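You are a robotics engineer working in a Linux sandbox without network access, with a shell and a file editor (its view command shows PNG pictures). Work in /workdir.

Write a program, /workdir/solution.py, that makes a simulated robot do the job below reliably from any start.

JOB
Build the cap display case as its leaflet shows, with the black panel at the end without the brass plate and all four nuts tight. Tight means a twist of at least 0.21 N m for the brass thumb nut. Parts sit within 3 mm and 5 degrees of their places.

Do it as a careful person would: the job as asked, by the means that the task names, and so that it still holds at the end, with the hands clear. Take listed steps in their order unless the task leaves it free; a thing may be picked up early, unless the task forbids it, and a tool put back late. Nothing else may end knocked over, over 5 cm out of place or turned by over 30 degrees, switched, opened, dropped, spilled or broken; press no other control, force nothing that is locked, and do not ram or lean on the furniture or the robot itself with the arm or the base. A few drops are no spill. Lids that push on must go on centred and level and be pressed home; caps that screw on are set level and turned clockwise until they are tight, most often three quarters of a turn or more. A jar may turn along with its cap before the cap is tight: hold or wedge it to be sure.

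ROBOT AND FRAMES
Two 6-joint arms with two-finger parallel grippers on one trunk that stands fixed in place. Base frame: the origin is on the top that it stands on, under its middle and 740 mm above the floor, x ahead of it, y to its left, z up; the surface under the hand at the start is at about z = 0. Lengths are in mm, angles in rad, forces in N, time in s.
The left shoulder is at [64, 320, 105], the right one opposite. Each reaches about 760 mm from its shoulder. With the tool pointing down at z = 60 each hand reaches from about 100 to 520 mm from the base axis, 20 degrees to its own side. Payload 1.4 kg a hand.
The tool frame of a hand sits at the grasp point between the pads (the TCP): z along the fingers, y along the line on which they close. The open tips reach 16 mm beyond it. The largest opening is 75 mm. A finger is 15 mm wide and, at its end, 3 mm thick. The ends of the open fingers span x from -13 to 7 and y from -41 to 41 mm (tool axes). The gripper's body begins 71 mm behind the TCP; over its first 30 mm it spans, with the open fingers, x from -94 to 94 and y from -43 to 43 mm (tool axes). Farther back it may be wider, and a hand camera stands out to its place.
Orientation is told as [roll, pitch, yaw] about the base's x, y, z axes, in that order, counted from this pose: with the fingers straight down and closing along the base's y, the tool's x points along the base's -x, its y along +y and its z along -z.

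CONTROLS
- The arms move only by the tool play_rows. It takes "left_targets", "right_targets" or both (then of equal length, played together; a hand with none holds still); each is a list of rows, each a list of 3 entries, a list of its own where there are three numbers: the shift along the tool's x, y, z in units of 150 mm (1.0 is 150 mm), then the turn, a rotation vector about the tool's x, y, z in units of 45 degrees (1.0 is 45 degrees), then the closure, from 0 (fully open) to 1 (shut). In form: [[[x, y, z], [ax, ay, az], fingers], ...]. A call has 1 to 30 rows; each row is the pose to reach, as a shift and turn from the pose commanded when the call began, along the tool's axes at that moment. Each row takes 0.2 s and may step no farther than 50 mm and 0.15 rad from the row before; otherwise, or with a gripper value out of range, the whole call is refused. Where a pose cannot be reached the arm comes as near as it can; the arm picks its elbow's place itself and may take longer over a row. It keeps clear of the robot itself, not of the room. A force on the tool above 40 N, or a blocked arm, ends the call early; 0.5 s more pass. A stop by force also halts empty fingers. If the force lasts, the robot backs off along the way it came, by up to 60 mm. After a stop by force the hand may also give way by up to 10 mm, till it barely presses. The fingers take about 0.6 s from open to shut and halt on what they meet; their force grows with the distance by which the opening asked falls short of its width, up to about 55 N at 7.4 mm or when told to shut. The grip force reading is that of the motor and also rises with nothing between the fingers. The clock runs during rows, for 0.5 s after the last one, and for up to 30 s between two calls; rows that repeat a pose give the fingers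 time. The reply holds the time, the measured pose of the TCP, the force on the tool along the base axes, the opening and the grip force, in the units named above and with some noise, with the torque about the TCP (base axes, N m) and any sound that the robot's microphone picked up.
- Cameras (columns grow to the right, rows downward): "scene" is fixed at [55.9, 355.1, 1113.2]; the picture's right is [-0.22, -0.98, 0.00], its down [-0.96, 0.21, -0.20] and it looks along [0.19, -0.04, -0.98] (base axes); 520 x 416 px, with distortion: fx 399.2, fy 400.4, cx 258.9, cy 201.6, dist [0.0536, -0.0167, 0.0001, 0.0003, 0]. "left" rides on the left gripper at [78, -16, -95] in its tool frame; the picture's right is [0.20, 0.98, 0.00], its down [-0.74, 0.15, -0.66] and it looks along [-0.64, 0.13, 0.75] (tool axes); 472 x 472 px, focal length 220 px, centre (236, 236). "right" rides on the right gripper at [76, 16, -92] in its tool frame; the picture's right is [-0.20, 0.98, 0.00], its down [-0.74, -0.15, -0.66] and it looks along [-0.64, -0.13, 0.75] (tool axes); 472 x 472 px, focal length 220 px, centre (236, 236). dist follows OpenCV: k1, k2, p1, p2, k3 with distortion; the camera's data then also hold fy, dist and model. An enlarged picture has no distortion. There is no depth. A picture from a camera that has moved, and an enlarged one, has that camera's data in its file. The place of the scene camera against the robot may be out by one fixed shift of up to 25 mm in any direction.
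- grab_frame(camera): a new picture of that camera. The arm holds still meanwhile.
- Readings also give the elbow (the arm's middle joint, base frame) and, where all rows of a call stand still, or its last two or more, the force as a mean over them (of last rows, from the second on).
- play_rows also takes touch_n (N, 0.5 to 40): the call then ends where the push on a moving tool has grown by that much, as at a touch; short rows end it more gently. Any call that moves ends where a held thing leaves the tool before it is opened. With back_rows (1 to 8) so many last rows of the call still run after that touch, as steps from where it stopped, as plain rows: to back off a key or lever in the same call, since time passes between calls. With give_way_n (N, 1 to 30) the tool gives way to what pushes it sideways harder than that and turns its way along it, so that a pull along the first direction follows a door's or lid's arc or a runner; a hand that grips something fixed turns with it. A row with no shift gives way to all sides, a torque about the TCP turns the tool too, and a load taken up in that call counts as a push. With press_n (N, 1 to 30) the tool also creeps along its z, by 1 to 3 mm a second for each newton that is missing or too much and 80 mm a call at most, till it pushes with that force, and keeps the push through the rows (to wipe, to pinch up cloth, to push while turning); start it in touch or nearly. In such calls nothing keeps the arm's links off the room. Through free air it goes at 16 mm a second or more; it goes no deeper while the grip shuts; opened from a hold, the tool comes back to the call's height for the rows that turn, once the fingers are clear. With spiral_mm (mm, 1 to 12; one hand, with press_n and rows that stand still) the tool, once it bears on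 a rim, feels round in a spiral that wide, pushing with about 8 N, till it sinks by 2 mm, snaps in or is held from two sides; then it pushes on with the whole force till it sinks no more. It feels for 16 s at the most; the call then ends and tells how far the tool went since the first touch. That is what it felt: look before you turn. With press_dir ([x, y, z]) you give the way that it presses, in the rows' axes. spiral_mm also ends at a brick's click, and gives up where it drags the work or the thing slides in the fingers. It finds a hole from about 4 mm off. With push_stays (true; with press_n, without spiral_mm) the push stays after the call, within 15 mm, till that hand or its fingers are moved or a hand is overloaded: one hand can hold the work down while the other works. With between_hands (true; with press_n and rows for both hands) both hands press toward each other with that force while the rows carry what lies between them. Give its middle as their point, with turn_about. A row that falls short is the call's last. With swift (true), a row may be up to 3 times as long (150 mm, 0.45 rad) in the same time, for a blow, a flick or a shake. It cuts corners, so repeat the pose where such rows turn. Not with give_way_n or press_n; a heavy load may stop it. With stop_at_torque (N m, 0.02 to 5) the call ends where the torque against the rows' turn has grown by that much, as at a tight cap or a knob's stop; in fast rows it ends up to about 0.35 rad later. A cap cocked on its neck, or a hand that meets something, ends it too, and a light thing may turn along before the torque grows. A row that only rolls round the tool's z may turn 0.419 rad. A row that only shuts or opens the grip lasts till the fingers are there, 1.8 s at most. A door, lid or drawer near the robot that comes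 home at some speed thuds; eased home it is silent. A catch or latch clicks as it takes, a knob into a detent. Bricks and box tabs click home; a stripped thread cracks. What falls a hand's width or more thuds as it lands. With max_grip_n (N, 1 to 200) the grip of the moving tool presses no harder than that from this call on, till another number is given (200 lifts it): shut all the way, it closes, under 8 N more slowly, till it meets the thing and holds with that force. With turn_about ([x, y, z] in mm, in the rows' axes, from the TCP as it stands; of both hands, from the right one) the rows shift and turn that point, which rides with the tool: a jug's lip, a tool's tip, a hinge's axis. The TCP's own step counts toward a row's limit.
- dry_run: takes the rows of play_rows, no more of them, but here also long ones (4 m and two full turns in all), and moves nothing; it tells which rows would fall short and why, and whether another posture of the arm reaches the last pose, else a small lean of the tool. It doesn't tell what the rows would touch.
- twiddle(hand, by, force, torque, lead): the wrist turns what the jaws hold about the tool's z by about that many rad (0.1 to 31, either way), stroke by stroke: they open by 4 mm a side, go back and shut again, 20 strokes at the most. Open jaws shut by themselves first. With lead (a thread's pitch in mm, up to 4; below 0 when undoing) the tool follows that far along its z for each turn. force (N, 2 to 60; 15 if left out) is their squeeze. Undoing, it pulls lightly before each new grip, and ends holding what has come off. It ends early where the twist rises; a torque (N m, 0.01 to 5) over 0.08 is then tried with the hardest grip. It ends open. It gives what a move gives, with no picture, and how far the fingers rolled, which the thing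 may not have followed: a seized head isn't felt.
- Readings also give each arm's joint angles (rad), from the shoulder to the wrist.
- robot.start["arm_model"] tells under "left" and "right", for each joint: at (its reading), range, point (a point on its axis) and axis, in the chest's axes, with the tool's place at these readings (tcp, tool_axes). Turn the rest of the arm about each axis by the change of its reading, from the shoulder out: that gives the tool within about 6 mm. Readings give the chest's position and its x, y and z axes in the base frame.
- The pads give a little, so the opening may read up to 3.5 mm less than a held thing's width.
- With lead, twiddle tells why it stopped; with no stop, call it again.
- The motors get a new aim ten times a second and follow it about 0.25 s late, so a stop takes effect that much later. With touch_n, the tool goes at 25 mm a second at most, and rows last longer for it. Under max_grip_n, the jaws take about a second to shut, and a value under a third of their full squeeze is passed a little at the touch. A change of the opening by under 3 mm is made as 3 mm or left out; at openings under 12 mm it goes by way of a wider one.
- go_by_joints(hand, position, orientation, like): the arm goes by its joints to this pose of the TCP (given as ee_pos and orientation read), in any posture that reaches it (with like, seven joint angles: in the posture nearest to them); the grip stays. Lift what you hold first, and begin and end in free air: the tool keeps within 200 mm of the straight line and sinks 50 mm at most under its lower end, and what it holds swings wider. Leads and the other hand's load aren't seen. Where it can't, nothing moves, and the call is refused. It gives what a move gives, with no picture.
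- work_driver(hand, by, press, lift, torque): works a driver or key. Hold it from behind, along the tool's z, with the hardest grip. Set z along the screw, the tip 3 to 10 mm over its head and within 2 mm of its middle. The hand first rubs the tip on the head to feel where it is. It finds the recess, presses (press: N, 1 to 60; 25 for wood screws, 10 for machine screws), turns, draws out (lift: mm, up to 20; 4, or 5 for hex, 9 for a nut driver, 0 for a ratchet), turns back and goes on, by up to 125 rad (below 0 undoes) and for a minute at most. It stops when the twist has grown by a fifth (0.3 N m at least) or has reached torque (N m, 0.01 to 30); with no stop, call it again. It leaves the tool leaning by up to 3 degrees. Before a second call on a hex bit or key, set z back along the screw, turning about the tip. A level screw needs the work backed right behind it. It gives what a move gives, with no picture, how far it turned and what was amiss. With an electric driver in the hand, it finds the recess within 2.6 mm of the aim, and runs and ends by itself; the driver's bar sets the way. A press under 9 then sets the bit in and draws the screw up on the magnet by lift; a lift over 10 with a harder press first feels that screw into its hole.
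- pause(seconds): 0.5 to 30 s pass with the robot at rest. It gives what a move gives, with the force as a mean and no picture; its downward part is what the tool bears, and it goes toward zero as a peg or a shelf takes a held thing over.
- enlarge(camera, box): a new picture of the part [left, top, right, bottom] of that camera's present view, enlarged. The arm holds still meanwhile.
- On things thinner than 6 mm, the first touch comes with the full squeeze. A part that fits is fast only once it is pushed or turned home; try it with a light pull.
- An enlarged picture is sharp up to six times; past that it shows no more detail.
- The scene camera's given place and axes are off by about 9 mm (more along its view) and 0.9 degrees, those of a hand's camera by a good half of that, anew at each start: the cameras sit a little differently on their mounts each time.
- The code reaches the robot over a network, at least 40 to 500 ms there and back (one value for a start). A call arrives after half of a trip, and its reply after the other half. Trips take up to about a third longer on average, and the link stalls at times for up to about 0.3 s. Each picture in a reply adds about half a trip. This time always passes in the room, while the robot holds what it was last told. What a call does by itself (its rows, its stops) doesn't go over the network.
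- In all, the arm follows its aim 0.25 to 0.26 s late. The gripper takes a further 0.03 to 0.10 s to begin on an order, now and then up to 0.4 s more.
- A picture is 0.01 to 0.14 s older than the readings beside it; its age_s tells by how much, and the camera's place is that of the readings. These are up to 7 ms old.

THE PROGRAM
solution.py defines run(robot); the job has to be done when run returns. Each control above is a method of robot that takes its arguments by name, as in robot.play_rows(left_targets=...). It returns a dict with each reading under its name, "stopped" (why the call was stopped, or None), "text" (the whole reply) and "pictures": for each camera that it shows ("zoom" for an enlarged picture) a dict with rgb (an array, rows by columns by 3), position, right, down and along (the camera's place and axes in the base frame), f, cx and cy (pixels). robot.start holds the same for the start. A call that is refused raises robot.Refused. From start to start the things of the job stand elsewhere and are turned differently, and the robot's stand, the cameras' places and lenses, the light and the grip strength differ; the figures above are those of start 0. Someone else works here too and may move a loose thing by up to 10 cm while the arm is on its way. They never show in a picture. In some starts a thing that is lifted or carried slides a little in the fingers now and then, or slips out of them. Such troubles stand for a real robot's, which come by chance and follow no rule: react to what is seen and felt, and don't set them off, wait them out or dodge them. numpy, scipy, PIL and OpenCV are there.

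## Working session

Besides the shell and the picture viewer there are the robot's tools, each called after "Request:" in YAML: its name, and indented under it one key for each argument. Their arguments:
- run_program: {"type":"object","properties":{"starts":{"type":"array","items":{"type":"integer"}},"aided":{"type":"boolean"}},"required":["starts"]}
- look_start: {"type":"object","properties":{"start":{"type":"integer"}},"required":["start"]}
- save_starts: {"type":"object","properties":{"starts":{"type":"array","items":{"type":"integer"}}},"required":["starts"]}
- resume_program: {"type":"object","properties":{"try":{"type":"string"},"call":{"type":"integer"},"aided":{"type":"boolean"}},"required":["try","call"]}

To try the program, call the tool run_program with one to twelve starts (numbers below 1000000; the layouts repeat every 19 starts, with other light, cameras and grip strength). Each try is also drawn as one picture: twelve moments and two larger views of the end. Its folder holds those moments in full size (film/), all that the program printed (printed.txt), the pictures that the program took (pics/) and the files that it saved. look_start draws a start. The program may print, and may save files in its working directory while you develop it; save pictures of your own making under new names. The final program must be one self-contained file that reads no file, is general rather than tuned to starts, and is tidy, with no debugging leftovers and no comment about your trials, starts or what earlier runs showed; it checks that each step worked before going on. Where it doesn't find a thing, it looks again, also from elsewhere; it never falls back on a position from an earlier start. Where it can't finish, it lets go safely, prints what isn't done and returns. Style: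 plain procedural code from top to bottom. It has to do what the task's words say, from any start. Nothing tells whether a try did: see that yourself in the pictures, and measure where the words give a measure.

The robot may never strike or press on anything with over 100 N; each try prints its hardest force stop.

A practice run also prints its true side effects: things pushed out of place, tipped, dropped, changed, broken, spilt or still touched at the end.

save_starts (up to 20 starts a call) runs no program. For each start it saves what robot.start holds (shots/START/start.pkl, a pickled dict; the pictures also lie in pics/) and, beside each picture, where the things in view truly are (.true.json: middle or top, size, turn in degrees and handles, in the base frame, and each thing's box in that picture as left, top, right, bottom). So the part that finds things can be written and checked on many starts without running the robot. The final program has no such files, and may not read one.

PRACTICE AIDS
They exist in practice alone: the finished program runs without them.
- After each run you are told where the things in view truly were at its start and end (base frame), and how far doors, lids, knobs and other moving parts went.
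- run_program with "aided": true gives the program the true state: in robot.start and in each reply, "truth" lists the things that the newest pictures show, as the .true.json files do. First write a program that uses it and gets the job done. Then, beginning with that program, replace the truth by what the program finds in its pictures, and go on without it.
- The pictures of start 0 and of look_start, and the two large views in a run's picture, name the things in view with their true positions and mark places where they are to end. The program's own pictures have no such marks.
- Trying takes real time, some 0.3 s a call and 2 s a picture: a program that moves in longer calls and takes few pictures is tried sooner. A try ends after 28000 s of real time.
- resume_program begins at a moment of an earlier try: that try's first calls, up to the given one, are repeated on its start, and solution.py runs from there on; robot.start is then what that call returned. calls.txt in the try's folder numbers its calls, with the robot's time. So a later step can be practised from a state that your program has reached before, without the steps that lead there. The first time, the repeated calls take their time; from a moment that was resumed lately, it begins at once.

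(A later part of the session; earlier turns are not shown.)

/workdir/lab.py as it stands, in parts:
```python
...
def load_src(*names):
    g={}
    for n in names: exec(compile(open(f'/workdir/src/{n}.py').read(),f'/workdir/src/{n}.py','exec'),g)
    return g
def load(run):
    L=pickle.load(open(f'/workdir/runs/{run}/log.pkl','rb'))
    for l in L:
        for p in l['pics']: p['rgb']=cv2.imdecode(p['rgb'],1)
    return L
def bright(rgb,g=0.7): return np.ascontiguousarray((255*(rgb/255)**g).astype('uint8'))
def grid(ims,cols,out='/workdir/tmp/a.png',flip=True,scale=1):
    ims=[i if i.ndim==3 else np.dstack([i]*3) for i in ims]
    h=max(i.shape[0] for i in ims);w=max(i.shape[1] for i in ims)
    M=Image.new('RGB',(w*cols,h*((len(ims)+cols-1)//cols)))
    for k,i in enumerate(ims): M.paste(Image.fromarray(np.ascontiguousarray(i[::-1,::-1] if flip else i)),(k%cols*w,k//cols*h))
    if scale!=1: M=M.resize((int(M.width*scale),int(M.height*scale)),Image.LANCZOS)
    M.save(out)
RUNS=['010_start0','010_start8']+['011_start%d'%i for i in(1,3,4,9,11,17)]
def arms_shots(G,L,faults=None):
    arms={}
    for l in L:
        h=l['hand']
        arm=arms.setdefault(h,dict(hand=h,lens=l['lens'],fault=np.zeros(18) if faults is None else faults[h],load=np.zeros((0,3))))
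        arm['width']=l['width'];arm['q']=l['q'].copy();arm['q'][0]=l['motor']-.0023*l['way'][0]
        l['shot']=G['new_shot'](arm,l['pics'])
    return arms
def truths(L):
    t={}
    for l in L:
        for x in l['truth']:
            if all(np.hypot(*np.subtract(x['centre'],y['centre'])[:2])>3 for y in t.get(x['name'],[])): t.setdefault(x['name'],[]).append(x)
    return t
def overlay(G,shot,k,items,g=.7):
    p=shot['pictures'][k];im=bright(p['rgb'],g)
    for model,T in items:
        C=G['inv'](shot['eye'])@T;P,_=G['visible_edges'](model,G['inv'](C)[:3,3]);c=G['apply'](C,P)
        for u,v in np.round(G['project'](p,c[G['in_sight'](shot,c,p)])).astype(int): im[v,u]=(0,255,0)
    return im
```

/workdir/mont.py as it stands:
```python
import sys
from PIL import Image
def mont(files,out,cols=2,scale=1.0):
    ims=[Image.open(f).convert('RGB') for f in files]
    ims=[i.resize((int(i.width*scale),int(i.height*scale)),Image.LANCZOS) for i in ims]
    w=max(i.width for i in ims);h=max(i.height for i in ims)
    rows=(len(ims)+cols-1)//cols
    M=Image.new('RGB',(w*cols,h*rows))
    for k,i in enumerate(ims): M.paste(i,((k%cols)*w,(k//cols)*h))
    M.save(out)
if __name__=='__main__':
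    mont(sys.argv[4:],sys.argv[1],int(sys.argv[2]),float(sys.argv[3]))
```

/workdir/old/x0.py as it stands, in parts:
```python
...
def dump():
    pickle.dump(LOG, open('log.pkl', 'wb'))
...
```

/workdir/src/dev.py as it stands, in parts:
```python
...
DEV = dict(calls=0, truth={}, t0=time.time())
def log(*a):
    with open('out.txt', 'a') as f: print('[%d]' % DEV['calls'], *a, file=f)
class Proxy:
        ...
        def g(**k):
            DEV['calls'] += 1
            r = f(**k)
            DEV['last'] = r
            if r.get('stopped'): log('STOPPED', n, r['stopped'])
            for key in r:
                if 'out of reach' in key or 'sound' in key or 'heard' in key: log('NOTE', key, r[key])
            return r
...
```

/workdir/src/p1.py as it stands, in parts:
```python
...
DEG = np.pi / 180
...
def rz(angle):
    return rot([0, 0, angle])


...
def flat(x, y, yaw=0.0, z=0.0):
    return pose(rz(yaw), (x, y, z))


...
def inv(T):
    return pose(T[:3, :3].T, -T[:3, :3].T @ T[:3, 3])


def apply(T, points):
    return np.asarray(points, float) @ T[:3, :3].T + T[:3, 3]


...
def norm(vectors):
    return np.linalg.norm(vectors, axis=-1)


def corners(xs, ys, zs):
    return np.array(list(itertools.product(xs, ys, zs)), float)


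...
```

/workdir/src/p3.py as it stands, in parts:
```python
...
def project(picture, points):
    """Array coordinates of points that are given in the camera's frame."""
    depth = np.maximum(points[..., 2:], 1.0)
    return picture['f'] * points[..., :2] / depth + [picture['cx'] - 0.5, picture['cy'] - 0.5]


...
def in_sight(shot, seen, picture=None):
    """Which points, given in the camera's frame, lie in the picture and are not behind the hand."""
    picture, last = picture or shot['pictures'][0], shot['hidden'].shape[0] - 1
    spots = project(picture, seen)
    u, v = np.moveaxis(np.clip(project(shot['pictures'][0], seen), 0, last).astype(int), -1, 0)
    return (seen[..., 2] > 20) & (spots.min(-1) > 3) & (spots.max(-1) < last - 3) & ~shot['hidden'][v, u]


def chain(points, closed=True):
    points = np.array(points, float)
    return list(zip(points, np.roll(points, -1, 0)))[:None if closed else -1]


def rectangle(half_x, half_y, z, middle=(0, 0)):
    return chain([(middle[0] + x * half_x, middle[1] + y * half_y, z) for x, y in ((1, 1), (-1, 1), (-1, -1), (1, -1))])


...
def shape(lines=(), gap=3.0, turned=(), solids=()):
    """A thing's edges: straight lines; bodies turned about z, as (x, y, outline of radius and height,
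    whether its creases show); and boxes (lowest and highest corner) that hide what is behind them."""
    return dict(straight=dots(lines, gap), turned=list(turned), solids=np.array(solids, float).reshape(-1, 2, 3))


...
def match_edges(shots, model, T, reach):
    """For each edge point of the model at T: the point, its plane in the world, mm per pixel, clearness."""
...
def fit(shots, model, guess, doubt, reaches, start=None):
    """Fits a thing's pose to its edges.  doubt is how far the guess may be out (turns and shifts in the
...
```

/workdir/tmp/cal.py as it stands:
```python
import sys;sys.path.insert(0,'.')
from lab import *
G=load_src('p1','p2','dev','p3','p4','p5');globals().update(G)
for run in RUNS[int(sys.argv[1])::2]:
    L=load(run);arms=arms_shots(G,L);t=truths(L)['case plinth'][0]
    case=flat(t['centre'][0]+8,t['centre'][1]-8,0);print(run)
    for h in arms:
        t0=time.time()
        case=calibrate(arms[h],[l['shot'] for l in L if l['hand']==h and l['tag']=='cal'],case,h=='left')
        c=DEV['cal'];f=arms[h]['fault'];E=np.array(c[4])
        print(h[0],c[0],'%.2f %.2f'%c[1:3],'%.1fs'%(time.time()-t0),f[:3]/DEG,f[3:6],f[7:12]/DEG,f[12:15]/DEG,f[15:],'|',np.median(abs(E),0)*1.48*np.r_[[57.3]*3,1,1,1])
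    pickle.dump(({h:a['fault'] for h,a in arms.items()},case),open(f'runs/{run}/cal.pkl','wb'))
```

View /workdir/tmp/a.png

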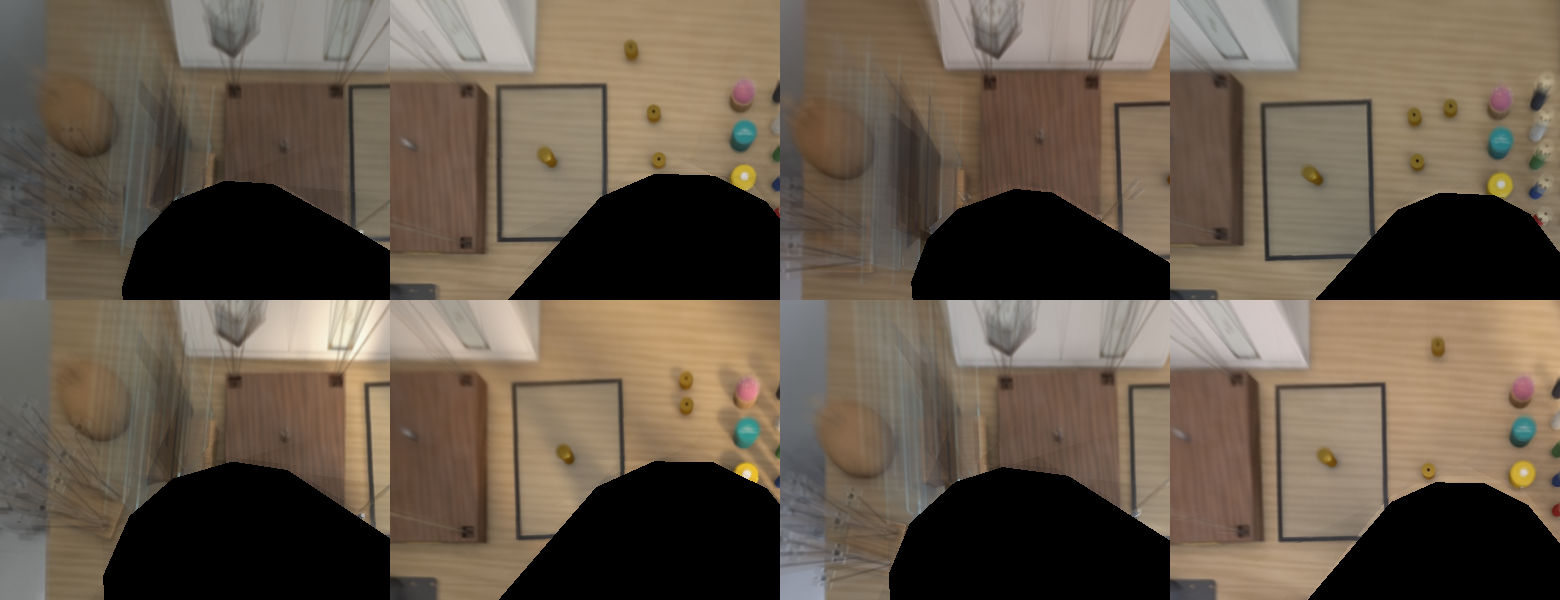

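```bash
cd /workdir; cat >> src/p3.py <<'E'
def top_view(shots, tint, places):
    """A colour measure at a grid of places, averaged over the shots, and where it is known."""
    total, weights = 0, 1e-12
    for shot in shots:
        picture, seen = shot['pictures'][0], apply(inv(shot['eye']), places)
        image = np.log(cv2.GaussianBlur(picture['rgb'].astype(np.float32), (0, 0), 0.7) + 4) @ np.float32(tint)
        weight = in_sight(shot, seen) * np.maximum(shot['eye'][2, 3] - places[..., 2], 0) / norm(seen) ** 2
        total = total + weight * cv2.remap(image, project(picture, seen).astype(np.float32), None, cv2.INTER_LINEAR)
        weights = weights + weight
    return total / weights, weights > 1e-9


def likely_places(shots, kind, area, count, yaw=0.0):
    """The level poses in the area (x from, x to, y from, y to) where the kind's pattern shows best."""
    step, size = kind['step'], kind['size']
    xs, ys = np.arange(area[0] - size, area[1] + size, step), np.arange(area[2] - size, area[3] + size, step)
    view, known = top_view(shots, kind['tint'], np.dstack(np.broadcast_arrays(xs[:, None], ys, kind['height'])))
    if not known.any():
        return []
    view = (np.clip(view - np.median(view[known]), *kind['span']) * known).astype(np.float32)
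    known, half = known.astype(np.float32), int(size / step)
    u, v = np.mgrid[-half:half + 1, -half:half + 1] * step
    scores = []
    for turn in yaw + kind['turns']:
        score = 0
        for sign, zone in kind['pattern'](u * np.cos(turn) + v * np.sin(turn), v * np.cos(turn) - u * np.sin(turn)):
            kernel = np.float32(zone / zone.sum())
            cover = cv2.matchTemplate(known, kernel, cv2.TM_CCORR)
            mean = cv2.matchTemplate(view, kernel, cv2.TM_CCORR) / np.maximum(cover, 0.01)
            score = score + sign * mean - 9 * (cover < 0.4)
        scores.append(score)
    best, turns, found = np.max(scores, 0), np.argmax(scores, 0), []
    i, j = np.indices(best.shape)
    while len(found) < count and best.max() > kind['least']:
        a, b = np.unravel_index(best.argmax(), best.shape)
        found.append(flat(xs[a + half], ys[b + half], yaw + kind['turns'][turns[a, b]], kind['rests']))
        DEV.setdefault('sc', []).append(float(best.max()))
        best[np.hypot(i - a, j - b) * step < kind['apart']] = -9
    return found


E
cat > src/p4.py <<'E'
# ---------------------------------------------------------------- the kit

PLINTH_TOP, ROD_TOP, POCKET_DEPTH, PEG = 22.0, 158.0, 8.0, (26.0, 0.0)
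POST_HEIGHT, PANEL_HEIGHT, NUT_HEIGHT = 128.0, 119.0, 14.0
RODS = [(146.0, -98.0), (146.0, 98.0), (-146.0, -98.0), (-146.0, 98.0)]


def plinth_shape():
    lines = rectangle(164, 116, PLINTH_TOP) + rectangle(164, 116, 0.5)
    for rod in RODS:
        lines += rectangle(11.5, 11.5, PLINTH_TOP, rod)
    rods = [(*rod, [(2.6, 28), (2.6, 144), (2.9, 146), (2.9, 155)], False) for rod in RODS]
    return shape(lines, 4.0, rods, [[(-164, -116, -5), (164, 116, PLINTH_TOP)]])


def post_shape(half=11.0, slot=2.9, deep=5.5, bore=4.0):
    """The frame of a post, as of a panel, is at the middle of its top."""
    side = np.array([(half, -half, 0), (half, -slot, 0), (half - deep, -slot, 0), (half - deep, slot, 0), (half, slot, 0)])
    top = np.vstack([side @ rz(k * np.pi / 2).T for k in range(4)])
    outer, drop = top[abs(top).max(1) > half - 1], np.array([0, 0, POST_HEIGHT])
    lines = chain(top) + [(p, p - drop) for p in outer]
    lines += [(a - drop, b - drop) for a, b in chain(outer) if norm(a - b) > 2 * slot + 1]
    return shape(lines, 2.0, [(0, 0, [(bore + 1, 0), (bore, 0), (0, 0)], True)],
                 [[(-half, -half, -POST_HEIGHT), (half, half, 0)]])


def panel_shape(length, half=1.5):
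    lines = rectangle(length / 2, half, 0) + rectangle(length / 2, half, -PANEL_HEIGHT)
    lines += [(p, p - [0, 0, PANEL_HEIGHT]) for p in corners((-length / 2, length / 2), (-half, half), (0,))]
    return shape(lines, 3.0, solids=[[(-length / 2, -half, -PANEL_HEIGHT), (length / 2, half, 0)]])


def block_shape(wide=66.0, high=62.0, base=0.0, knob=10.0, top=82.0):
    dome = [(0, 0), (wide, 0)] + [(wide * np.cos(a), base + (high - base) * np.sin(a)) for a in np.linspace(0.05, 1.35, 14)]
    return shape(turned=[(0, 0, dome, False), (0, 0, [(knob, high + 2), (knob, top), (0, top)], True)])


def lid_shape(x=162.0, y=114.0, frame=9.5, thick=4.0, head=13.0, neck=20.0):
    lines = rectangle(x, y, thick) + rectangle(x, y, 0.3) + rectangle(x - frame, y - frame, thick)
    return shape(lines, 4.0, [(0, 0, [(0, neck), (head, neck), (head, 27.5), (0, 27.5)], False)], [[(-x, -y, -3), (x, y, thick)]])


def nut_shape(wide=13.9, bore=3.4):
    return shape(turned=[(0, 0, [(0, 0), (wide, 0), (wide, NUT_HEIGHT), (bore, NUT_HEIGHT), (0, NUT_HEIGHT)], True)])


def ring(x, y, inner, outer):
    return (np.hypot(x, y) >= inner) & (np.hypot(x, y) < outer)


def band(x, y, half_x, half_y, inner, outer):
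    beyond = np.maximum(abs(x) - half_x, abs(y) - half_y)
    return (beyond >= inner) & (beyond < outer)


def plinth_pattern(x, y):
    return [(1, band(x, y, 164, 116, -25, 0)), (-1, band(x, y, 164, 116, 0, 25))]


def lid_pattern(x, y):
    return [(1, band(x, y, 162, 114, -9, 0)), (-0.5, band(x, y, 162, 114, 2, 10)), (-0.5, band(x, y, 162, 114, -20, -11))]


def nut_pattern(x, y):
    return [(1, ring(x, y, 0, 13)), (-1, ring(x, y, 17, 26))]


def block_pattern(x, y):
    return [(1, ring(x, y, 0, 58)), (-1, ring(x, y, 72, 95))]


def post_pattern(x, y):
    return [(1, band(x, y, 0, 0, 0, 10.5) & (np.minimum(abs(x), abs(y)) > 3.3)), (-0.6, ring(x, y, 0, 3.2)),
            (-0.4, band(x, y, 0, 0, 12, 17))]


def panel_pattern(length):
    def pattern(x, y):
        inside, beyond = length / 2 - abs(x), abs(x) - length / 2
        line, beside = abs(y) < 1.6, (abs(y) > 3.5) & (abs(y) < 8)
        ends, past = (inside > 0) & (inside < 20), (beyond > 0) & (beyond < 20)
        return [(0.7, line & (inside > 0)), (-0.7, beside & (inside > 0)), (0.3, line & ends), (-0.3, line & past)]
    return pattern


def panel_kind(name, length, tint):
    return dict(name=name, shape=panel_shape(length), pattern=panel_pattern(length), tint=tint, span=(-1, 1.5), height=127.0,
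                rests=127.0, size=length / 2 + 22, step=1.5, turns=np.arange(-20, 20.1, 0.8) * DEG, least=0.05, apart=25, length=length)


PLINTH = dict(name='plinth', shape=plinth_shape(), pattern=plinth_pattern, tint=(1, -1.55, 0.55), span=(-0.15, 0.2),
              height=15.0, rests=0.0, size=230, step=4, turns=np.arange(-36, 37, 2) * DEG, least=0.03, apart=50)
LID = dict(name='lid', shape=lid_shape(), pattern=lid_pattern, tint=(-0.6, -0.4, 0), span=(-0.3, 1),
           height=3.0, rests=0.0, size=215, step=3, turns=np.arange(-40, 41, 1.5) * DEG, least=0.1, apart=30)
NUT = dict(name='nut', shape=nut_shape(), pattern=nut_pattern, tint=(0, 1, -1), span=(-0.1, 0.8),
           height=9.0, rests=0.0, size=28, step=2, turns=np.zeros(1), least=0.15, apart=24)
BLOCK = dict(name='block', shape=block_shape(), pattern=block_pattern, tint=(1, -0.5, -0.5), span=(-0.03, 0.25),
             height=28.0, rests=0.0, size=98, step=4, turns=np.zeros(1), least=0.02, apart=40)
POST = dict(name='post', shape=post_shape(), pattern=post_pattern, tint=(0, 0, 1), span=(-1.5, 1),
            height=140.0, rests=140.0, size=25, step=1.25, turns=np.arange(-45, 45, 7.5) * DEG, least=0.15, apart=25)
SHORT = panel_kind('short panel', 182.0, (-2, 2, 0.7))
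BLACK = panel_kind('black panel', 182.0, (-2, 0, 0.7))
LONG = panel_kind('long panel', 278.0, (-2, 2, 0.7))


E
cat >> lab.py <<'E'
def truth_map(G,t,case):
    p=t['case plinth'][0];M=case@G['inv'](G['flat'](p['centre'][0],p['centre'][1],np.radians(p['yaw']+90)))
    return lambda x,z=0.:M@G['flat'](x['centre'][0],x['centre'][1],np.radians(x['yaw']),z)
E
cat > tmp/v.py <<'E'
import sys;sys.path.insert(0,'.')
from lab import *
G=load_src('p1','p2','dev','p3','p4','p5');globals().update(G)
ims=[]
for run in RUNS[:8]:
    F,case=pickle.load(open(f'runs/{run}/cal.pkl','rb'))
    L=load(run);arms=arms_shots(G,L,F);t=truths(L);tm=truth_map(G,t,case);print(run)
    sh=lambda h,*tags:[l['shot'] for l in L if l['hand']==h and l['tag'] in tags]
    for K,name,S,area,n in((POST,'slotted post',sh('left','fan','slotted post'),(20,450,430,760),6),(BLOCK,'cap block',sh('left','fan','cap block'),(280,680,430,760),2),
        (SHORT,'short panel',sh('left','fan','back panel'),(200,480,280,640),2),(BLACK,'back panel',sh('left','fan','back panel'),(200,480,280,640),2),(LONG,'long panel',sh('left','fan','back panel'),(200,480,280,640),3),
        (LID,'case lid',sh('right','fan','table'),(220,440,-200,140),2),(NUT,'brass thumb nut',sh('right','fan','table'),(100,640,-420,100),7)):
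        DEV['sc']=[];t0=time.time();R=likely_places(S,K,area,n)
        print('  %-12s %.1fs'%(K['name'],time.time()-t0),' '.join('%.2f(%.0f)'%(s,min(norm(tm(x)[:2,3]-T[:2,3]) for x in t[name])) for s,T in zip(DEV['sc'],R)))
E
python3 tmp/v.py
```

```text
010_start0
  post         0.4s 0.61(5) 0.52(6) 0.51(6) 0.34(6) 0.28(108) 0.21(121)
  block        0.1s 0.14(234) 0.12(198)
  short panel  0.8s 0.87(5) 0.79(87)
  black panel  0.7s 0.66(8) 0.43(31)
  long panel   2.0s 0.83(97) 0.82(6) 0.75(118)
  lid          0.7s 0.70(2) 0.38(31)
  nut          0.3s 0.76(4) 0.74(3) 0.71(2) 0.65(220) 0.63(2) 0.46(160) 0.31(157)
010_start8
  post         0.4s 0.67(2) 0.67(3) 0.46(3) 0.44(2) 0.29(177) 0.25(187)
  block        0.1s 0.14(14) 0.14(28)
  short panel  0.8s 0.99(5) 0.70(54)
  black panel  0.8s 0.78(6) 0.42(31)
  long panel   1.9s 0.81(95) 0.72(5) 0.61(90)
  lid          0.7s 0.77(2) 0.41(30)
  nut          0.3s 0.76(3) 0.72(3) 0.69(2) 0.69(4) 0.66(209) 0.50(161) 0.36(186)
011_start1
  post         0.4s 0.94(1) 0.80(2) 0.65(2) 0.65(2) 0.32(143) 0.20(34)
  block        0.1s 0.13(186) 0.12(16)
  short panel  0.8s 0.91(4) 0.65(119)
  black panel  0.8s 0.69(5) 0.44(153)
  long panel   1.9s 0.70(5) 0.64(5) 0.61(89)
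  lid          0.7s 0.74(2) 0.39(29)
  nut          0.3s 0.79(2) 0.75(3) 0.71(243) 0.71(2) 0.68(1) 0.47(183) 0.32(165)
011_start3
  post         0.4s 0.58(1) 0.57(2) 0.30(2) 0.29(1) 0.27(89) 0.27(116)
  block        0.1s 0.13(285) 0.13(20)
  short panel  0.7s 0.76(7) 0.69(120)
  black panel  0.7s 0.50(5) 0.38(84)
  long panel   1.9s 0.73(4) 0.60(4) 0.54(91)
  lid          0.7s 0.71(3) 0.41(27)
  nut          0.3s 0.77(3) 0.76(3) 0.74(5) 0.66(6) 0.65(189) 0.46(74) 0.31(87)
011_start4
  post         0.4s 0.62(4) 0.46(4) 0.40(5) 0.28(5) 0.26(218) 0.26(234)
  block        0.1s 0.17(35) 0.14(18)
  short panel  0.8s 0.67(4) 0.45(89)
  black panel  0.8s 0.36(59) 0.34(6)
  long panel   1.9s 0.49(5) 0.47(5) 0.45(90)
  lid          0.7s 0.74(3) 0.41(33)
  nut          0.3s 0.72(2) 0.71(3) 0.71(4) 0.65(1) 0.61(168) 0.46(132) 0.43(158)
011_start9
  post         0.4s 0.39(5) 0.36(7) 0.19(8) 0.18(7) 0.16(94)
  block        0.1s 0.12(95) 0.12(29)
  short panel  0.7s 0.76(6) 0.63(122)
  black panel  0.7s 0.40(5) 0.34(58)
  long panel   1.9s 0.65(6) 0.58(5) 0.51(90)
  lid          0.7s 0.75(2) 0.42(31)
  nut          0.3s 0.75(3) 0.74(2) 0.72(2) 0.65(180) 0.65(2) 0.46(90) 0.31(88)
011_start11
  post         0.3s 0.93(5) 0.81(5) 0.70(6) 0.64(6) 0.20(93) 0.17(53)
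  block        0.1s 0.13(224) 0.12(255)
  short panel  0.7s 0.79(85) 0.70(144)
  black panel  0.7s 0.62(4) 0.38(43)
  long panel   1.8s 0.80(4) 0.73(5) 0.64(92)
  lid          0.7s 0.73(2) 0.37(44)
  nut          0.2s 0.71(2) 0.70(4) 0.68(4) 0.63(1) 0.63(165)
011_start17
  post         0.4s 1.10(2) 1.07(2) 0.85(3) 0.76(2) 0.32(77) 0.20(121)
  block        0.1s 0.17(12) 0.12(29)
  short panel  0.7s 0.91(4) 0.52(27)
  black panel  0.7s 0.61(250) 0.59(5)
  long panel   1.9s 0.56(94) 0.51(92) 0.51(4)
  lid          0.7s 0.59(2) 0.33(29)
  nut          0.3s 0.80(5) 0.79(4) 0.76(6) 0.70(4) 0.60(213) 0.43(94) 0.39(119)
```

```bash
cd /workdir; cat > tmp/v.py <<'E'
import sys;sys.path.insert(0,'.')
from lab import *
G=load_src('p1','p2','dev','p3','p4','p5');globals().update(G)
ims=[[],[],[]]
for run in RUNS[:8]:
    F,case=pickle.load(open(f'runs/{run}/cal.pkl','rb'))
    L=load(run);arms=arms_shots(G,L,F);t=truths(L);tm=truth_map(G,t,case)
    S=[l['shot'] for l in L if l['hand']=='left' and l['tag'] in ('fan','cap block')]
    xs,ys=np.arange(200,780,2.5),np.arange(330,860,2.5)
    P=np.dstack(np.broadcast_arrays(xs[:,None],ys,28.))
    V=np.dstack([top_view(S,w,P)[0] for w in np.eye(3)]);a,b=V[...,0]-V[...,1],V[...,1]-V[...,2]
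    c=tm(t['cap block'][0])[:2,3];m=norm(P[...,:2]-c)<45;r=(norm(P[...,:2]-c)>80)&(norm(P[...,:2]-c)<130)&(b>np.median(b[m])*.5)
    print(run,'block %.2f %.2f %.2f'%(np.median(a[m]),np.median(b[m]),np.median(V[m])),'table %.2f %.2f %.2f'%(np.median(a[r]),np.median(b[r]),np.median(V[r])))
    ims[0].append(bright(np.clip(np.exp(V)-4,0,255),.8));ims[1].append(np.clip(a*600,0,255).astype('uint8'));ims[2].append(np.clip((a-.3*b)*1000,0,255).astype('uint8'))
grid(sum(ims,[]),8)
E
python3 tmp/v.py
```

```text
010_start0 block 0.28 0.40 4.14 table 0.15 0.25 4.13
010_start8 block 0.33 0.39 4.12 table 0.22 0.27 4.23
011_start1 block 0.27 0.41 4.33 table 0.14 0.27 4.46
011_start3 block 0.29 0.36 4.45 table 0.17 0.25 4.46
011_start4 block 0.22 0.31 4.57 table 0.10 0.20 4.44
011_start9 block 0.25 0.36 4.29 table 0.14 0.26 4.33
011_start11 block 0.28 0.33 4.43 table 0.16 0.22 4.41
011_start17 block 0.22 0.32 4.31 table 0.10 0.21 4.17
```

View /workdir/tmp/a.png

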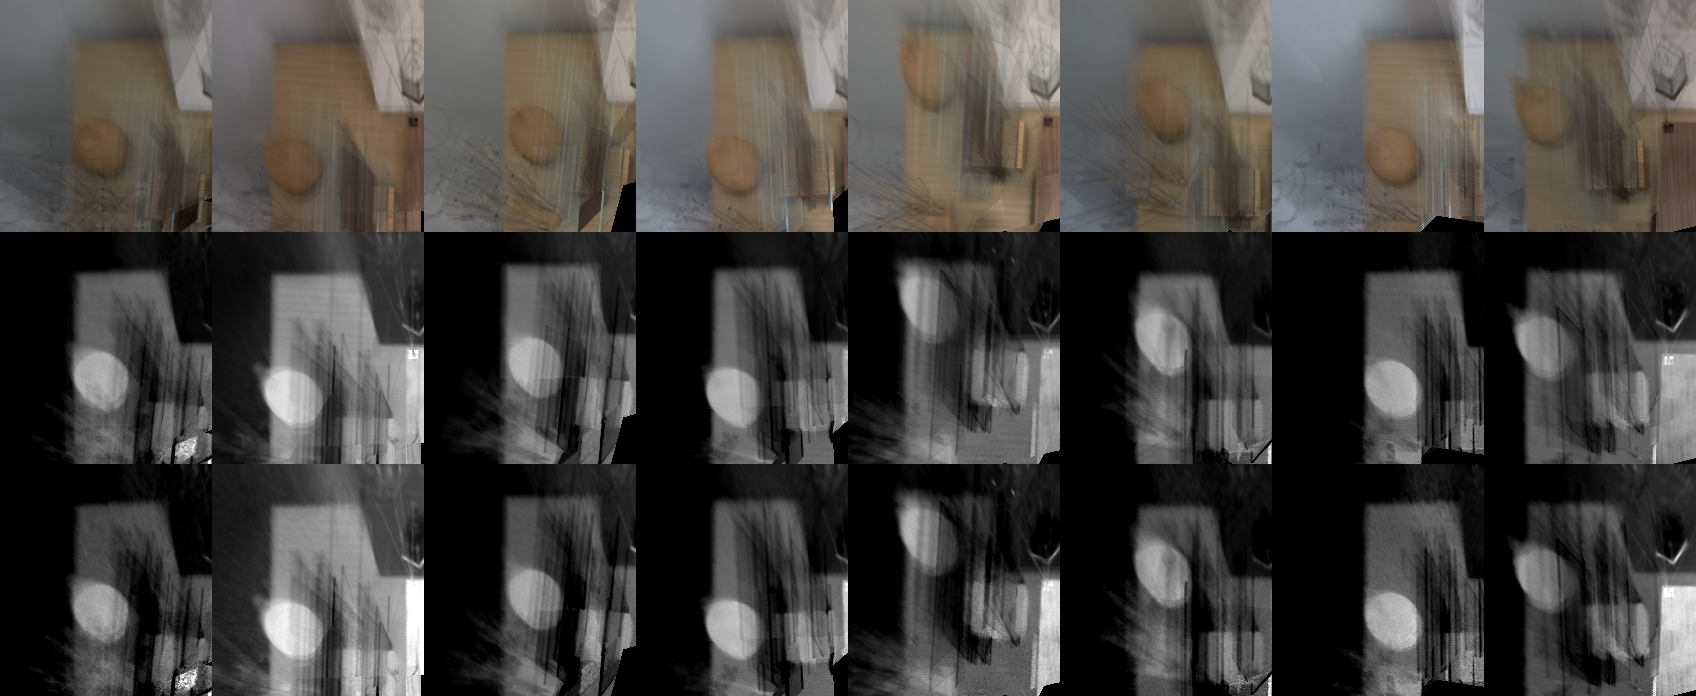

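```bash
cd /workdir; python3 - <<'E'
s=open('src/p3.py').read()
i=s.index("def likely_places")
s=s[:i]+'''def likely_places(shots, kind, area, count, yaw=0.0):
    """The level poses in the area (x from, x to, y from, y to) where the kind's pattern shows best."""
    step, half = kind['step'], int(kind['size'] / kind['step'])
    xs, ys = (np.arange(low - half * step, high + half * step + step, step) for low, high in (area[:2], area[2:]))
    view, known = top_view(shots, kind['tint'], np.dstack(np.broadcast_arrays(xs[:, None], ys, kind['height'])))
    if not known.any():
        return []
    view = np.float32(np.clip(view - np.median(view[known]), *kind['span']) * known)
    u, v = np.mgrid[-half:half + 1, -half:half + 1] * step
    scores = []
    for turn in yaw + kind['turns']:
        kernels = kind['pattern'](u * np.cos(turn) + v * np.sin(turn), v * np.cos(turn) - u * np.sin(turn))
        scores.append(np.min([cv2.matchTemplate(view, np.float32(k), cv2.TM_CCORR) for k in kernels], 0))
    best, turns, found = np.max(scores, 0), np.argmax(scores, 0), []
    i, j = np.indices(best.shape)
    while len(found) < count and best.max() > kind['least']:
        a, b = np.unravel_index(best.argmax(), best.shape)
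        found.append(flat(xs[a + half], ys[b + half], yaw + kind['turns'][turns[a, b]], kind['rests']))
        DEV.setdefault('sc', []).append(float(best.max()))
        best[np.hypot(i - a, j - b) * step < kind['apart']] = -9
    return found


'''
open('src/p3.py','w').write(s)
s=open('src/p4.py').read()
i=s.index("def ring(");j=s.index("def panel_kind")
s=s[:i]+'''def even(zone):
    return zone / max(zone.sum(), 1)


def ring(x, y, inner, outer):
    return even((np.hypot(x, y) >= inner) & (np.hypot(x, y) < outer))


def band(x, y, half_x, half_y, inner, outer):
    beyond = np.maximum(abs(x) - half_x, abs(y) - half_y)
    return even((beyond >= inner) & (beyond < outer))


def plinth_pattern(x, y):
    return [band(x, y, 164, 116, -25, 0) - band(x, y, 164, 116, 0, 25)]


def lid_pattern(x, y):
    return [band(x, y, 162, 114, -9, 0) - (band(x, y, 162, 114, 2, 10) + band(x, y, 162, 114, -20, -11)) / 2]


def nut_pattern(x, y):
    return [ring(x, y, 0, 13) - ring(x, y, 17, 26)]


def block_pattern(x, y):
    return [ring(x, y, 0, 60) - 0.4 * ring(x, y, 70, 95)]


def post_pattern(x, y):
    top = even((np.maximum(abs(x), abs(y)) < 10.5) & (np.minimum(abs(x), abs(y)) > 3.3))
    return [top - 0.6 * ring(x, y, 0, 3.2) - 0.4 * band(x, y, 0, 0, 12, 17)]


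def panel_pattern(length):
    def pattern(x, y):
        line, beside = abs(y) < 1.6, (abs(y) > 3.5) & (abs(y) < 8)

        def stripe(start, end):
            part = (x > start) & (x < end)
            return even(line & part) - even(beside & part)
        end = length / 2
        return [stripe(0, end) / 2 + stripe(end - 25, end) / 2 - stripe(end, end + 20) * 0.7,
                stripe(-end, 0) / 2 + stripe(-end, 25 - end) / 2 - stripe(-end - 20, -end) * 0.7]
    return pattern


'''+s[j:]
s=s.replace("tint=(1, -0.5, -0.5), span=(-0.03, 0.25)","tint=(1, -0.2, -0.8), span=(-0.3, 0.8)").replace("np.arange(-20, 20.1, 0.8)","np.arange(-16, 16.1, 1)")
open('src/p4.py','w').write(s)
E
cat > tmp/det.py <<'E'
import sys;sys.path.insert(0,'.')
from lab import *
G=load_src('p1','p2','dev','p3','p4','p5');globals().update(G)
keep={}
for run in RUNS[:8]:
    F,case=pickle.load(open(f'runs/{run}/cal.pkl','rb'))
    L=load(run);arms=arms_shots(G,L,F);t=truths(L);tm=truth_map(G,t,case);print(run)
    sh=lambda h,*tags:[l['shot'] for l in L if l['hand']==h and l['tag'] in tags]
    for K,name,h,tag,area,n in((POST,'slotted post','left','slotted post',(20,450,430,760),6),(BLOCK,'cap block','left','cap block',(280,680,430,760),2),
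        (SHORT,'short panel','left','back panel',(200,480,280,640),2),(BLACK,'back panel','left','back panel',(200,480,280,640),2),(LONG,'long panel','left','back panel',(200,480,280,640),3),
        (LID,'case lid','right','table',(220,440,-200,140),2),(NUT,'brass thumb nut','right','table',(100,640,-420,100),7)):
        if len(sys.argv)>1 and K['name'] not in sys.argv[1:]: continue
        DEV['sc']=[];t0=time.time();R=likely_places(sh(h,'fan',tag),K,area,n);o=[]
        for s,T in zip(DEV['sc'],R):
            d=np.r_[[.04 if 'panel' in name else .01]*2,.1,8,8,1.]
            T2,a,_=fit(sh(h,tag),K['shape'],T,d,(12,8,5,3,2) if K is BLOCK else (4,3,2,1.5));e=min(norm(tm(x)[:2,3]-T2[:2,3]) for x in t[name])
            o.append('%.2f/%.2f(%.0f,z%.1f)'%(s,a,e,T2[2,3]-K['rests']))
            if e<10: keep.setdefault(K['name'],[]).append((run,h,tag,T2))
        print('  %-6s'%(K['name'][:6]),' '.join(o))
if len(sys.argv)==1: pickle.dump(keep,open('tmp/keep.pkl','wb'))
E
python3 tmp/det.py
```

```text
010_start0
  post   0.61/0.76(4,z-2.1) 0.52/0.75(4,z-2.2) 0.51/0.74(4,z-2.6) 0.34/0.76(4,z-2.9) 0.28/0.23(108,z-0.2) 0.21/0.27(122,z0.2)
  block  0.41/0.62(4,z2.8) 0.35/0.22(37,z-0.5)
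  short  0.72/0.69(11,z-1.5) 0.49/0.51(119,z-2.0)
  black  0.57/0.60(6,z-2.0) 0.46/0.34(76,z0.0)
  long p 0.62/0.84(5,z-1.9) 0.58/0.61(10,z-1.6) 0.32/0.62(82,z-1.5)
  lid    0.69/0.85(2,z-3.0) 0.37/0.38(32,z-2.9)
  nut    0.76/0.71(4,z-1.0) 0.74/0.77(4,z-1.8) 0.71/0.81(3,z-2.0) 0.65/0.41(221,z1.9) 0.63/0.77(4,z-2.1) 0.46/0.21(161,z0.3) 0.31/0.15(156,z-0.0)
010_start8
  post   0.67/0.74(2,z-1.6) 0.67/0.62(2,z-1.7) 0.46/0.80(3,z-1.7) 0.44/0.73(2,z-0.8) 0.29/0.18(178,z-0.1) 0.24/0.40(50,z0.1)
  block  0.40/0.43(2,z0.4) 0.33/0.14(39,z1.2)
  short  0.80/0.65(4,z-3.3) 0.38/0.60(110,z-0.5)
  black  0.65/0.68(3,z-3.4) 0.23/0.46(22,z-3.1)
  long p 0.58/0.88(3,z-2.2) 0.48/0.67(5,z-0.7) 0.33/0.36(134,z-0.2)
  lid    0.73/0.86(2,z-2.7) 0.41/0.44(34,z-2.4)
  nut    0.76/0.81(3,z-1.1) 0.72/0.81(4,z-1.3) 0.69/0.80(3,z-0.9) 0.69/0.79(5,z-0.9) 0.66/0.44(207,z2.8) 0.50/0.31(161,z0.7) 0.36/0.22(185,z-0.7)
011_start1
  post   0.94/0.85(1,z-0.4) 0.80/0.81(1,z-0.7) 0.65/0.79(1,z-0.4) 0.65/0.73(1,z-0.6) 0.40/0.00(143,z0.0) 0.25/0.00(131,z0.0)
  block  0.38/0.44(1,z2.2) 0.32/0.13(34,z0.2)
  short  0.63/0.82(2,z-0.7) 0.41/0.59(116,z-0.9)
  black  0.57/0.88(3,z-1.2) 0.50/0.29(81,z0.1)
  long p 0.57/0.62(3,z-1.1) 0.48/0.56(5,z-0.6) 0.32/0.58(77,z-0.7)
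  lid    0.72/0.81(0,z-2.8) 0.40/0.41(25,z-2.9)
  nut    0.75/0.76(2,z-0.1) 0.71/0.46(242,z1.9) 0.71/0.74(1,z-1.6) 0.68/0.75(1,z-1.6) 0.47/0.27(183,z0.1) 0.41/0.26(6,z-0.1) 0.32/0.12(165,z-0.1)
011_start3
  post   0.58/0.87(1,z-1.7) 0.57/0.73(1,z-2.1) 0.30/0.71(1,z-1.8) 0.29/0.79(1,z-2.1) 0.27/0.09(89,z-0.5) 0.23/0.02(114,z0.1)
  block  0.43/0.39(2,z1.2) 0.37/0.10(31,z0.2)
  short  0.46/0.74(2,z-1.7) 0.37/0.52(124,z-1.0)
  black  0.37/0.73(2,z-1.2) 0.37/0.29(85,z0.8)
  long p 0.56/0.85(3,z-1.3) 0.53/0.75(3,z-1.6) 0.32/0.36(57,z-0.8)
  lid    0.70/0.73(1,z-2.5) 0.39/0.41(28,z-2.5)
  nut    0.77/0.71(3,z-1.6) 0.76/0.66(3,z-0.1) 0.74/0.60(3,z0.3) 0.66/0.63(4,z-2.1) 0.65/0.42(188,z2.7) 0.46/0.29(76,z0.4) 0.31/0.16(87,z0.2)
011_start4
  post   0.62/0.75(3,z-2.2) 0.46/0.74(3,z-2.3) 0.40/0.72(4,z-1.9) 0.28/0.61(4,z-2.0) 0.26/0.00(218,z0.0) 0.24/0.06(201,z0.0)
  block  0.28/0.21(24,z0.2) 0.24/0.20(19,z0.4)
  short  0.34/0.73(3,z-1.1) 0.33/0.49(83,z-0.8)
  black  0.31/0.26(124,z0.8) 0.26/0.50(75,z-0.2)
  long p 0.38/0.72(4,z-0.2) 0.34/0.65(5,z0.2) 0.28/0.23(219,z0.1)
  lid    0.74/0.79(2,z-2.9) 0.40/0.39(53,z-2.9)
  nut    0.72/0.77(3,z-2.3) 0.71/0.80(4,z-2.4) 0.71/0.81(5,z-2.0) 0.65/0.80(4,z-2.1) 0.61/0.44(168,z2.1) 0.46/0.18(132,z0.8) 0.43/0.25(157,z-0.1)
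011_start9
  post   0.39/0.64(4,z-1.2) 0.36/0.70(4,z-1.9) 0.19/0.45(8,z-0.0) 0.18/0.49(5,z-0.4) 0.16/0.26(95,z0.7)
  block  0.37/0.49(4,z2.2) 0.33/0.24(38,z-0.4)
  short  0.49/0.73(4,z-2.1) 0.44/0.30(96,z-0.2)
  black  0.27/0.58(7,z-0.8) 0.25/0.41(53,z0.1)
  long p 0.55/0.68(4,z-2.1) 0.44/0.77(4,z-2.6) 0.27/0.61(70,z-2.0)
  lid    0.75/0.82(1,z-2.9) 0.40/0.47(33,z-3.1)
  nut    0.75/0.75(2,z-1.0) 0.74/0.78(3,z-1.5) 0.72/0.80(2,z-1.4) 0.65/0.46(180,z2.5) 0.65/0.78(2,z-1.2) 0.46/0.38(92,z-0.6) 0.31/0.22(87,z-0.0)
011_start11
  post   0.93/0.83(3,z-1.9) 0.81/0.84(3,z-1.8) 0.70/0.89(4,z-1.8) 0.64/0.79(4,z-1.7) 0.23/0.38(118,z0.2) 0.20/0.38(92,z0.2)
  block  0.46/0.56(4,z1.4) 0.39/0.24(29,z0.7)
  short  0.58/0.61(116,z0.9) 0.54/0.62(4,z-0.6)
  black  0.57/0.55(3,z-2.0) 0.30/0.39(56,z-0.0)
  long p 0.63/0.59(5,z-2.0) 0.56/0.62(4,z-2.5) 0.33/0.56(85,z1.4)
  lid    0.71/0.89(2,z-3.4) 0.38/0.39(32,z-3.2)
  nut    0.71/0.81(3,z-1.6) 0.70/0.78(4,z-0.7) 0.68/0.81(3,z-1.3) 0.63/0.76(3,z-1.7) 0.63/0.42(164,z3.2)
011_start17
  post   1.10/0.87(3,z-1.8) 1.07/0.85(3,z-2.1) 0.85/0.88(4,z-1.8) 0.76/0.61(4,z-2.5) 0.33/0.20(72,z-0.0) 0.20/0.29(119,z-0.0)
  block  0.25/0.44(5,z-0.1) 0.20/0.14(27,z0.9)
  short  0.73/0.67(4,z-0.3) 0.41/0.48(24,z-0.6)
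  black  0.46/0.65(4,z-2.7) 0.24/0.21(140,z0.0)
  long p 0.46/0.53(5,z-0.5) 0.36/0.72(7,z-0.8) 0.30/0.44(162,z-0.7)
  lid    0.61/0.77(3,z-1.8) 0.33/0.41(29,z-1.3)
  nut    0.80/0.71(6,z0.2) 0.79/0.70(5,z-0.2) 0.76/0.72(6,z-0.1) 0.70/0.70(4,z-0.5) 0.60/0.40(214,z3.2) 0.43/0.19(94,z0.7) 0.39/0.19(118,z-0.6)
```

```bash
cd /workdir; sed -i 's/PEG = 22.0, 158.0/PEG = 24.0, 158.0/; s/rectangle(164, 116, 0.5)/rectangle(164, 116, 2.5)/; s/(2.6, 28), (2.6, 144)/(2.6, 30), (2.6, 144)/; s/thick=4.0/thick=3.0/' src/p4.py
export OMP_NUM_THREADS=1; python3 tmp/cal.py 0 > tmp/o0 2>&1 & python3 tmp/cal.py 1 >tmp/o1; wait; python3 tmp/det.py > tmp/o2
cat > tmp/dims.py <<'E'
import sys;sys.path.insert(0,'.')
from lab import *
G=load_src('p1','p2','dev','p3','p4','p5');globals().update(G)
keep=pickle.load(open('tmp/keep.pkl','rb'))
name=sys.argv[1];build=eval(sys.argv[2]);g=np.array(eval(sys.argv[3]),float);free_z=len(sys.argv)>4
data=[];cache={}
for run,h,tag,T in keep[name][:12]:
    if run not in cache:
        F,case=pickle.load(open(f'runs/{run}/cal.pkl','rb'));L=load(run);arms_shots(G,L,F);cache[run]=[l['shot'] for l in L if l['tag']==tag and l['hand']==h]
    T=T.copy();T[2,3]=round(T[2,3]/140)*140 if name=='post' else 127 if 'panel' in name else 0
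    data.append([cache[run],T])
def cost(g,reach):
    m=build(*g);c=0;n=0
    for S,T in data:
        r=match_edges(S,m,T,reach);miss=(apply(T,r[:,:3])*r[:,3:6]).sum(1)-r[:,6];c+=(r[:,8]/(1+(miss/(reach/3))**2)).sum();n+=len(r)
    return c/n
for reach in (6,4,2.5,2,1.5,1.5)[0 if name=='block' else 2:]:
    m=build(*g)
    for d in data: d[1]=fit(d[0],m,d[1],np.r_[[.04 if 'panel' in name else .002]*2,.1,8,8,.4],(reach,reach))[0]
    for k in range(len(g)):
        st=reach/6*np.arange(-3,4);c=[cost(g+np.eye(len(g))[k]*s,reach) for s in st];g[k]+=st[np.argmax(c)]
    print(reach,g,'%.3f'%max(c),np.mean([d[1][2,3] for d in data]).round(2))
m=build(*g);ims=[]
for S,T in data[::max(1,len(data)//3)][:3]:
    best=max(((s,k) for s in S for k in(1,2)),key=lambda x:in_sight(x[0],apply(inv(x[0]['eye'])@T,m['straight'][0] if len(m['straight'][0]) else corners((-20,20),(-20,20),(0,60))),x[0]['pictures'][x[1]]).sum())
    ims.append(overlay(G,best[0],best[1],[(m,T)]))
grid(ims,3,'tmp/d_%s.png'%name[:4])
E
(python3 tmp/dims.py block block_shape '[66,62,0,10,82]'; python3 tmp/dims.py nut nut_shape '[13.9,3.4]';python3 tmp/dims.py 'long panel' panel_shape '[278,1.5]') > tmp/o0 2>&1 & python3 tmp/dims.py post post_shape '[11,2.9,5.5,4]'; python3 tmp/dims.py lid lid_shape '[162,114,9.5,3,13,20]'; wait; cat tmp/o0; python3 mont.py tmp/a.png 1 1 tmp/d_bloc.png tmp/d_post.png
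```

```text
2.5 [11.    2.07  5.08  3.58] 0.730 140.03
2 [11.    2.07  5.08  3.25] 0.707 139.88
1.5 [11.    2.32  5.08  3.5 ] 0.657 139.82
1.5 [11.    2.32  5.08  3.5 ] 0.659 139.81
2.5 [162.   114.     9.5    3.    13.42  18.75] 0.710 0.05
2 [161.67 114.     9.5    3.33  13.42  18.75] 0.654 0.08
1.5 [161.67 114.     9.5    3.33  13.42  18.75] 0.582 -0.03
1.5 [161.67 114.     9.5    3.33  13.42  18.75] 0.583 -0.05
6 [68. 63.  1. 10. 80.] 0.737 0.84
4 [66.67 63.67  2.33 10.67 79.33] 0.715 1.58
2.5 [66.67 62.83  3.58 10.25 79.33] 0.626 1.99
2 [66.33 62.5   4.58 10.25 79.33] 0.584 2.24
1.5 [66.33 62.25  5.08 10.25 79.08] 0.512 2.37
1.5 [66.33 62.    5.58 10.25 79.08] 0.518 2.48
2.5 [13.48  2.98] 0.676 0.29
2 [13.48  2.65] 0.627 0.4
1.5 [13.48  2.9 ] 0.553 0.43
1.5 [13.48  2.9 ] 0.553 0.44
2.5 [278.    1.5] 0.652 126.93
2 [278.    1.5] 0.620 126.9
1.5 [278.     1.75] 0.568 126.91
1.5 [278.     1.75] 0.579 126.87
```

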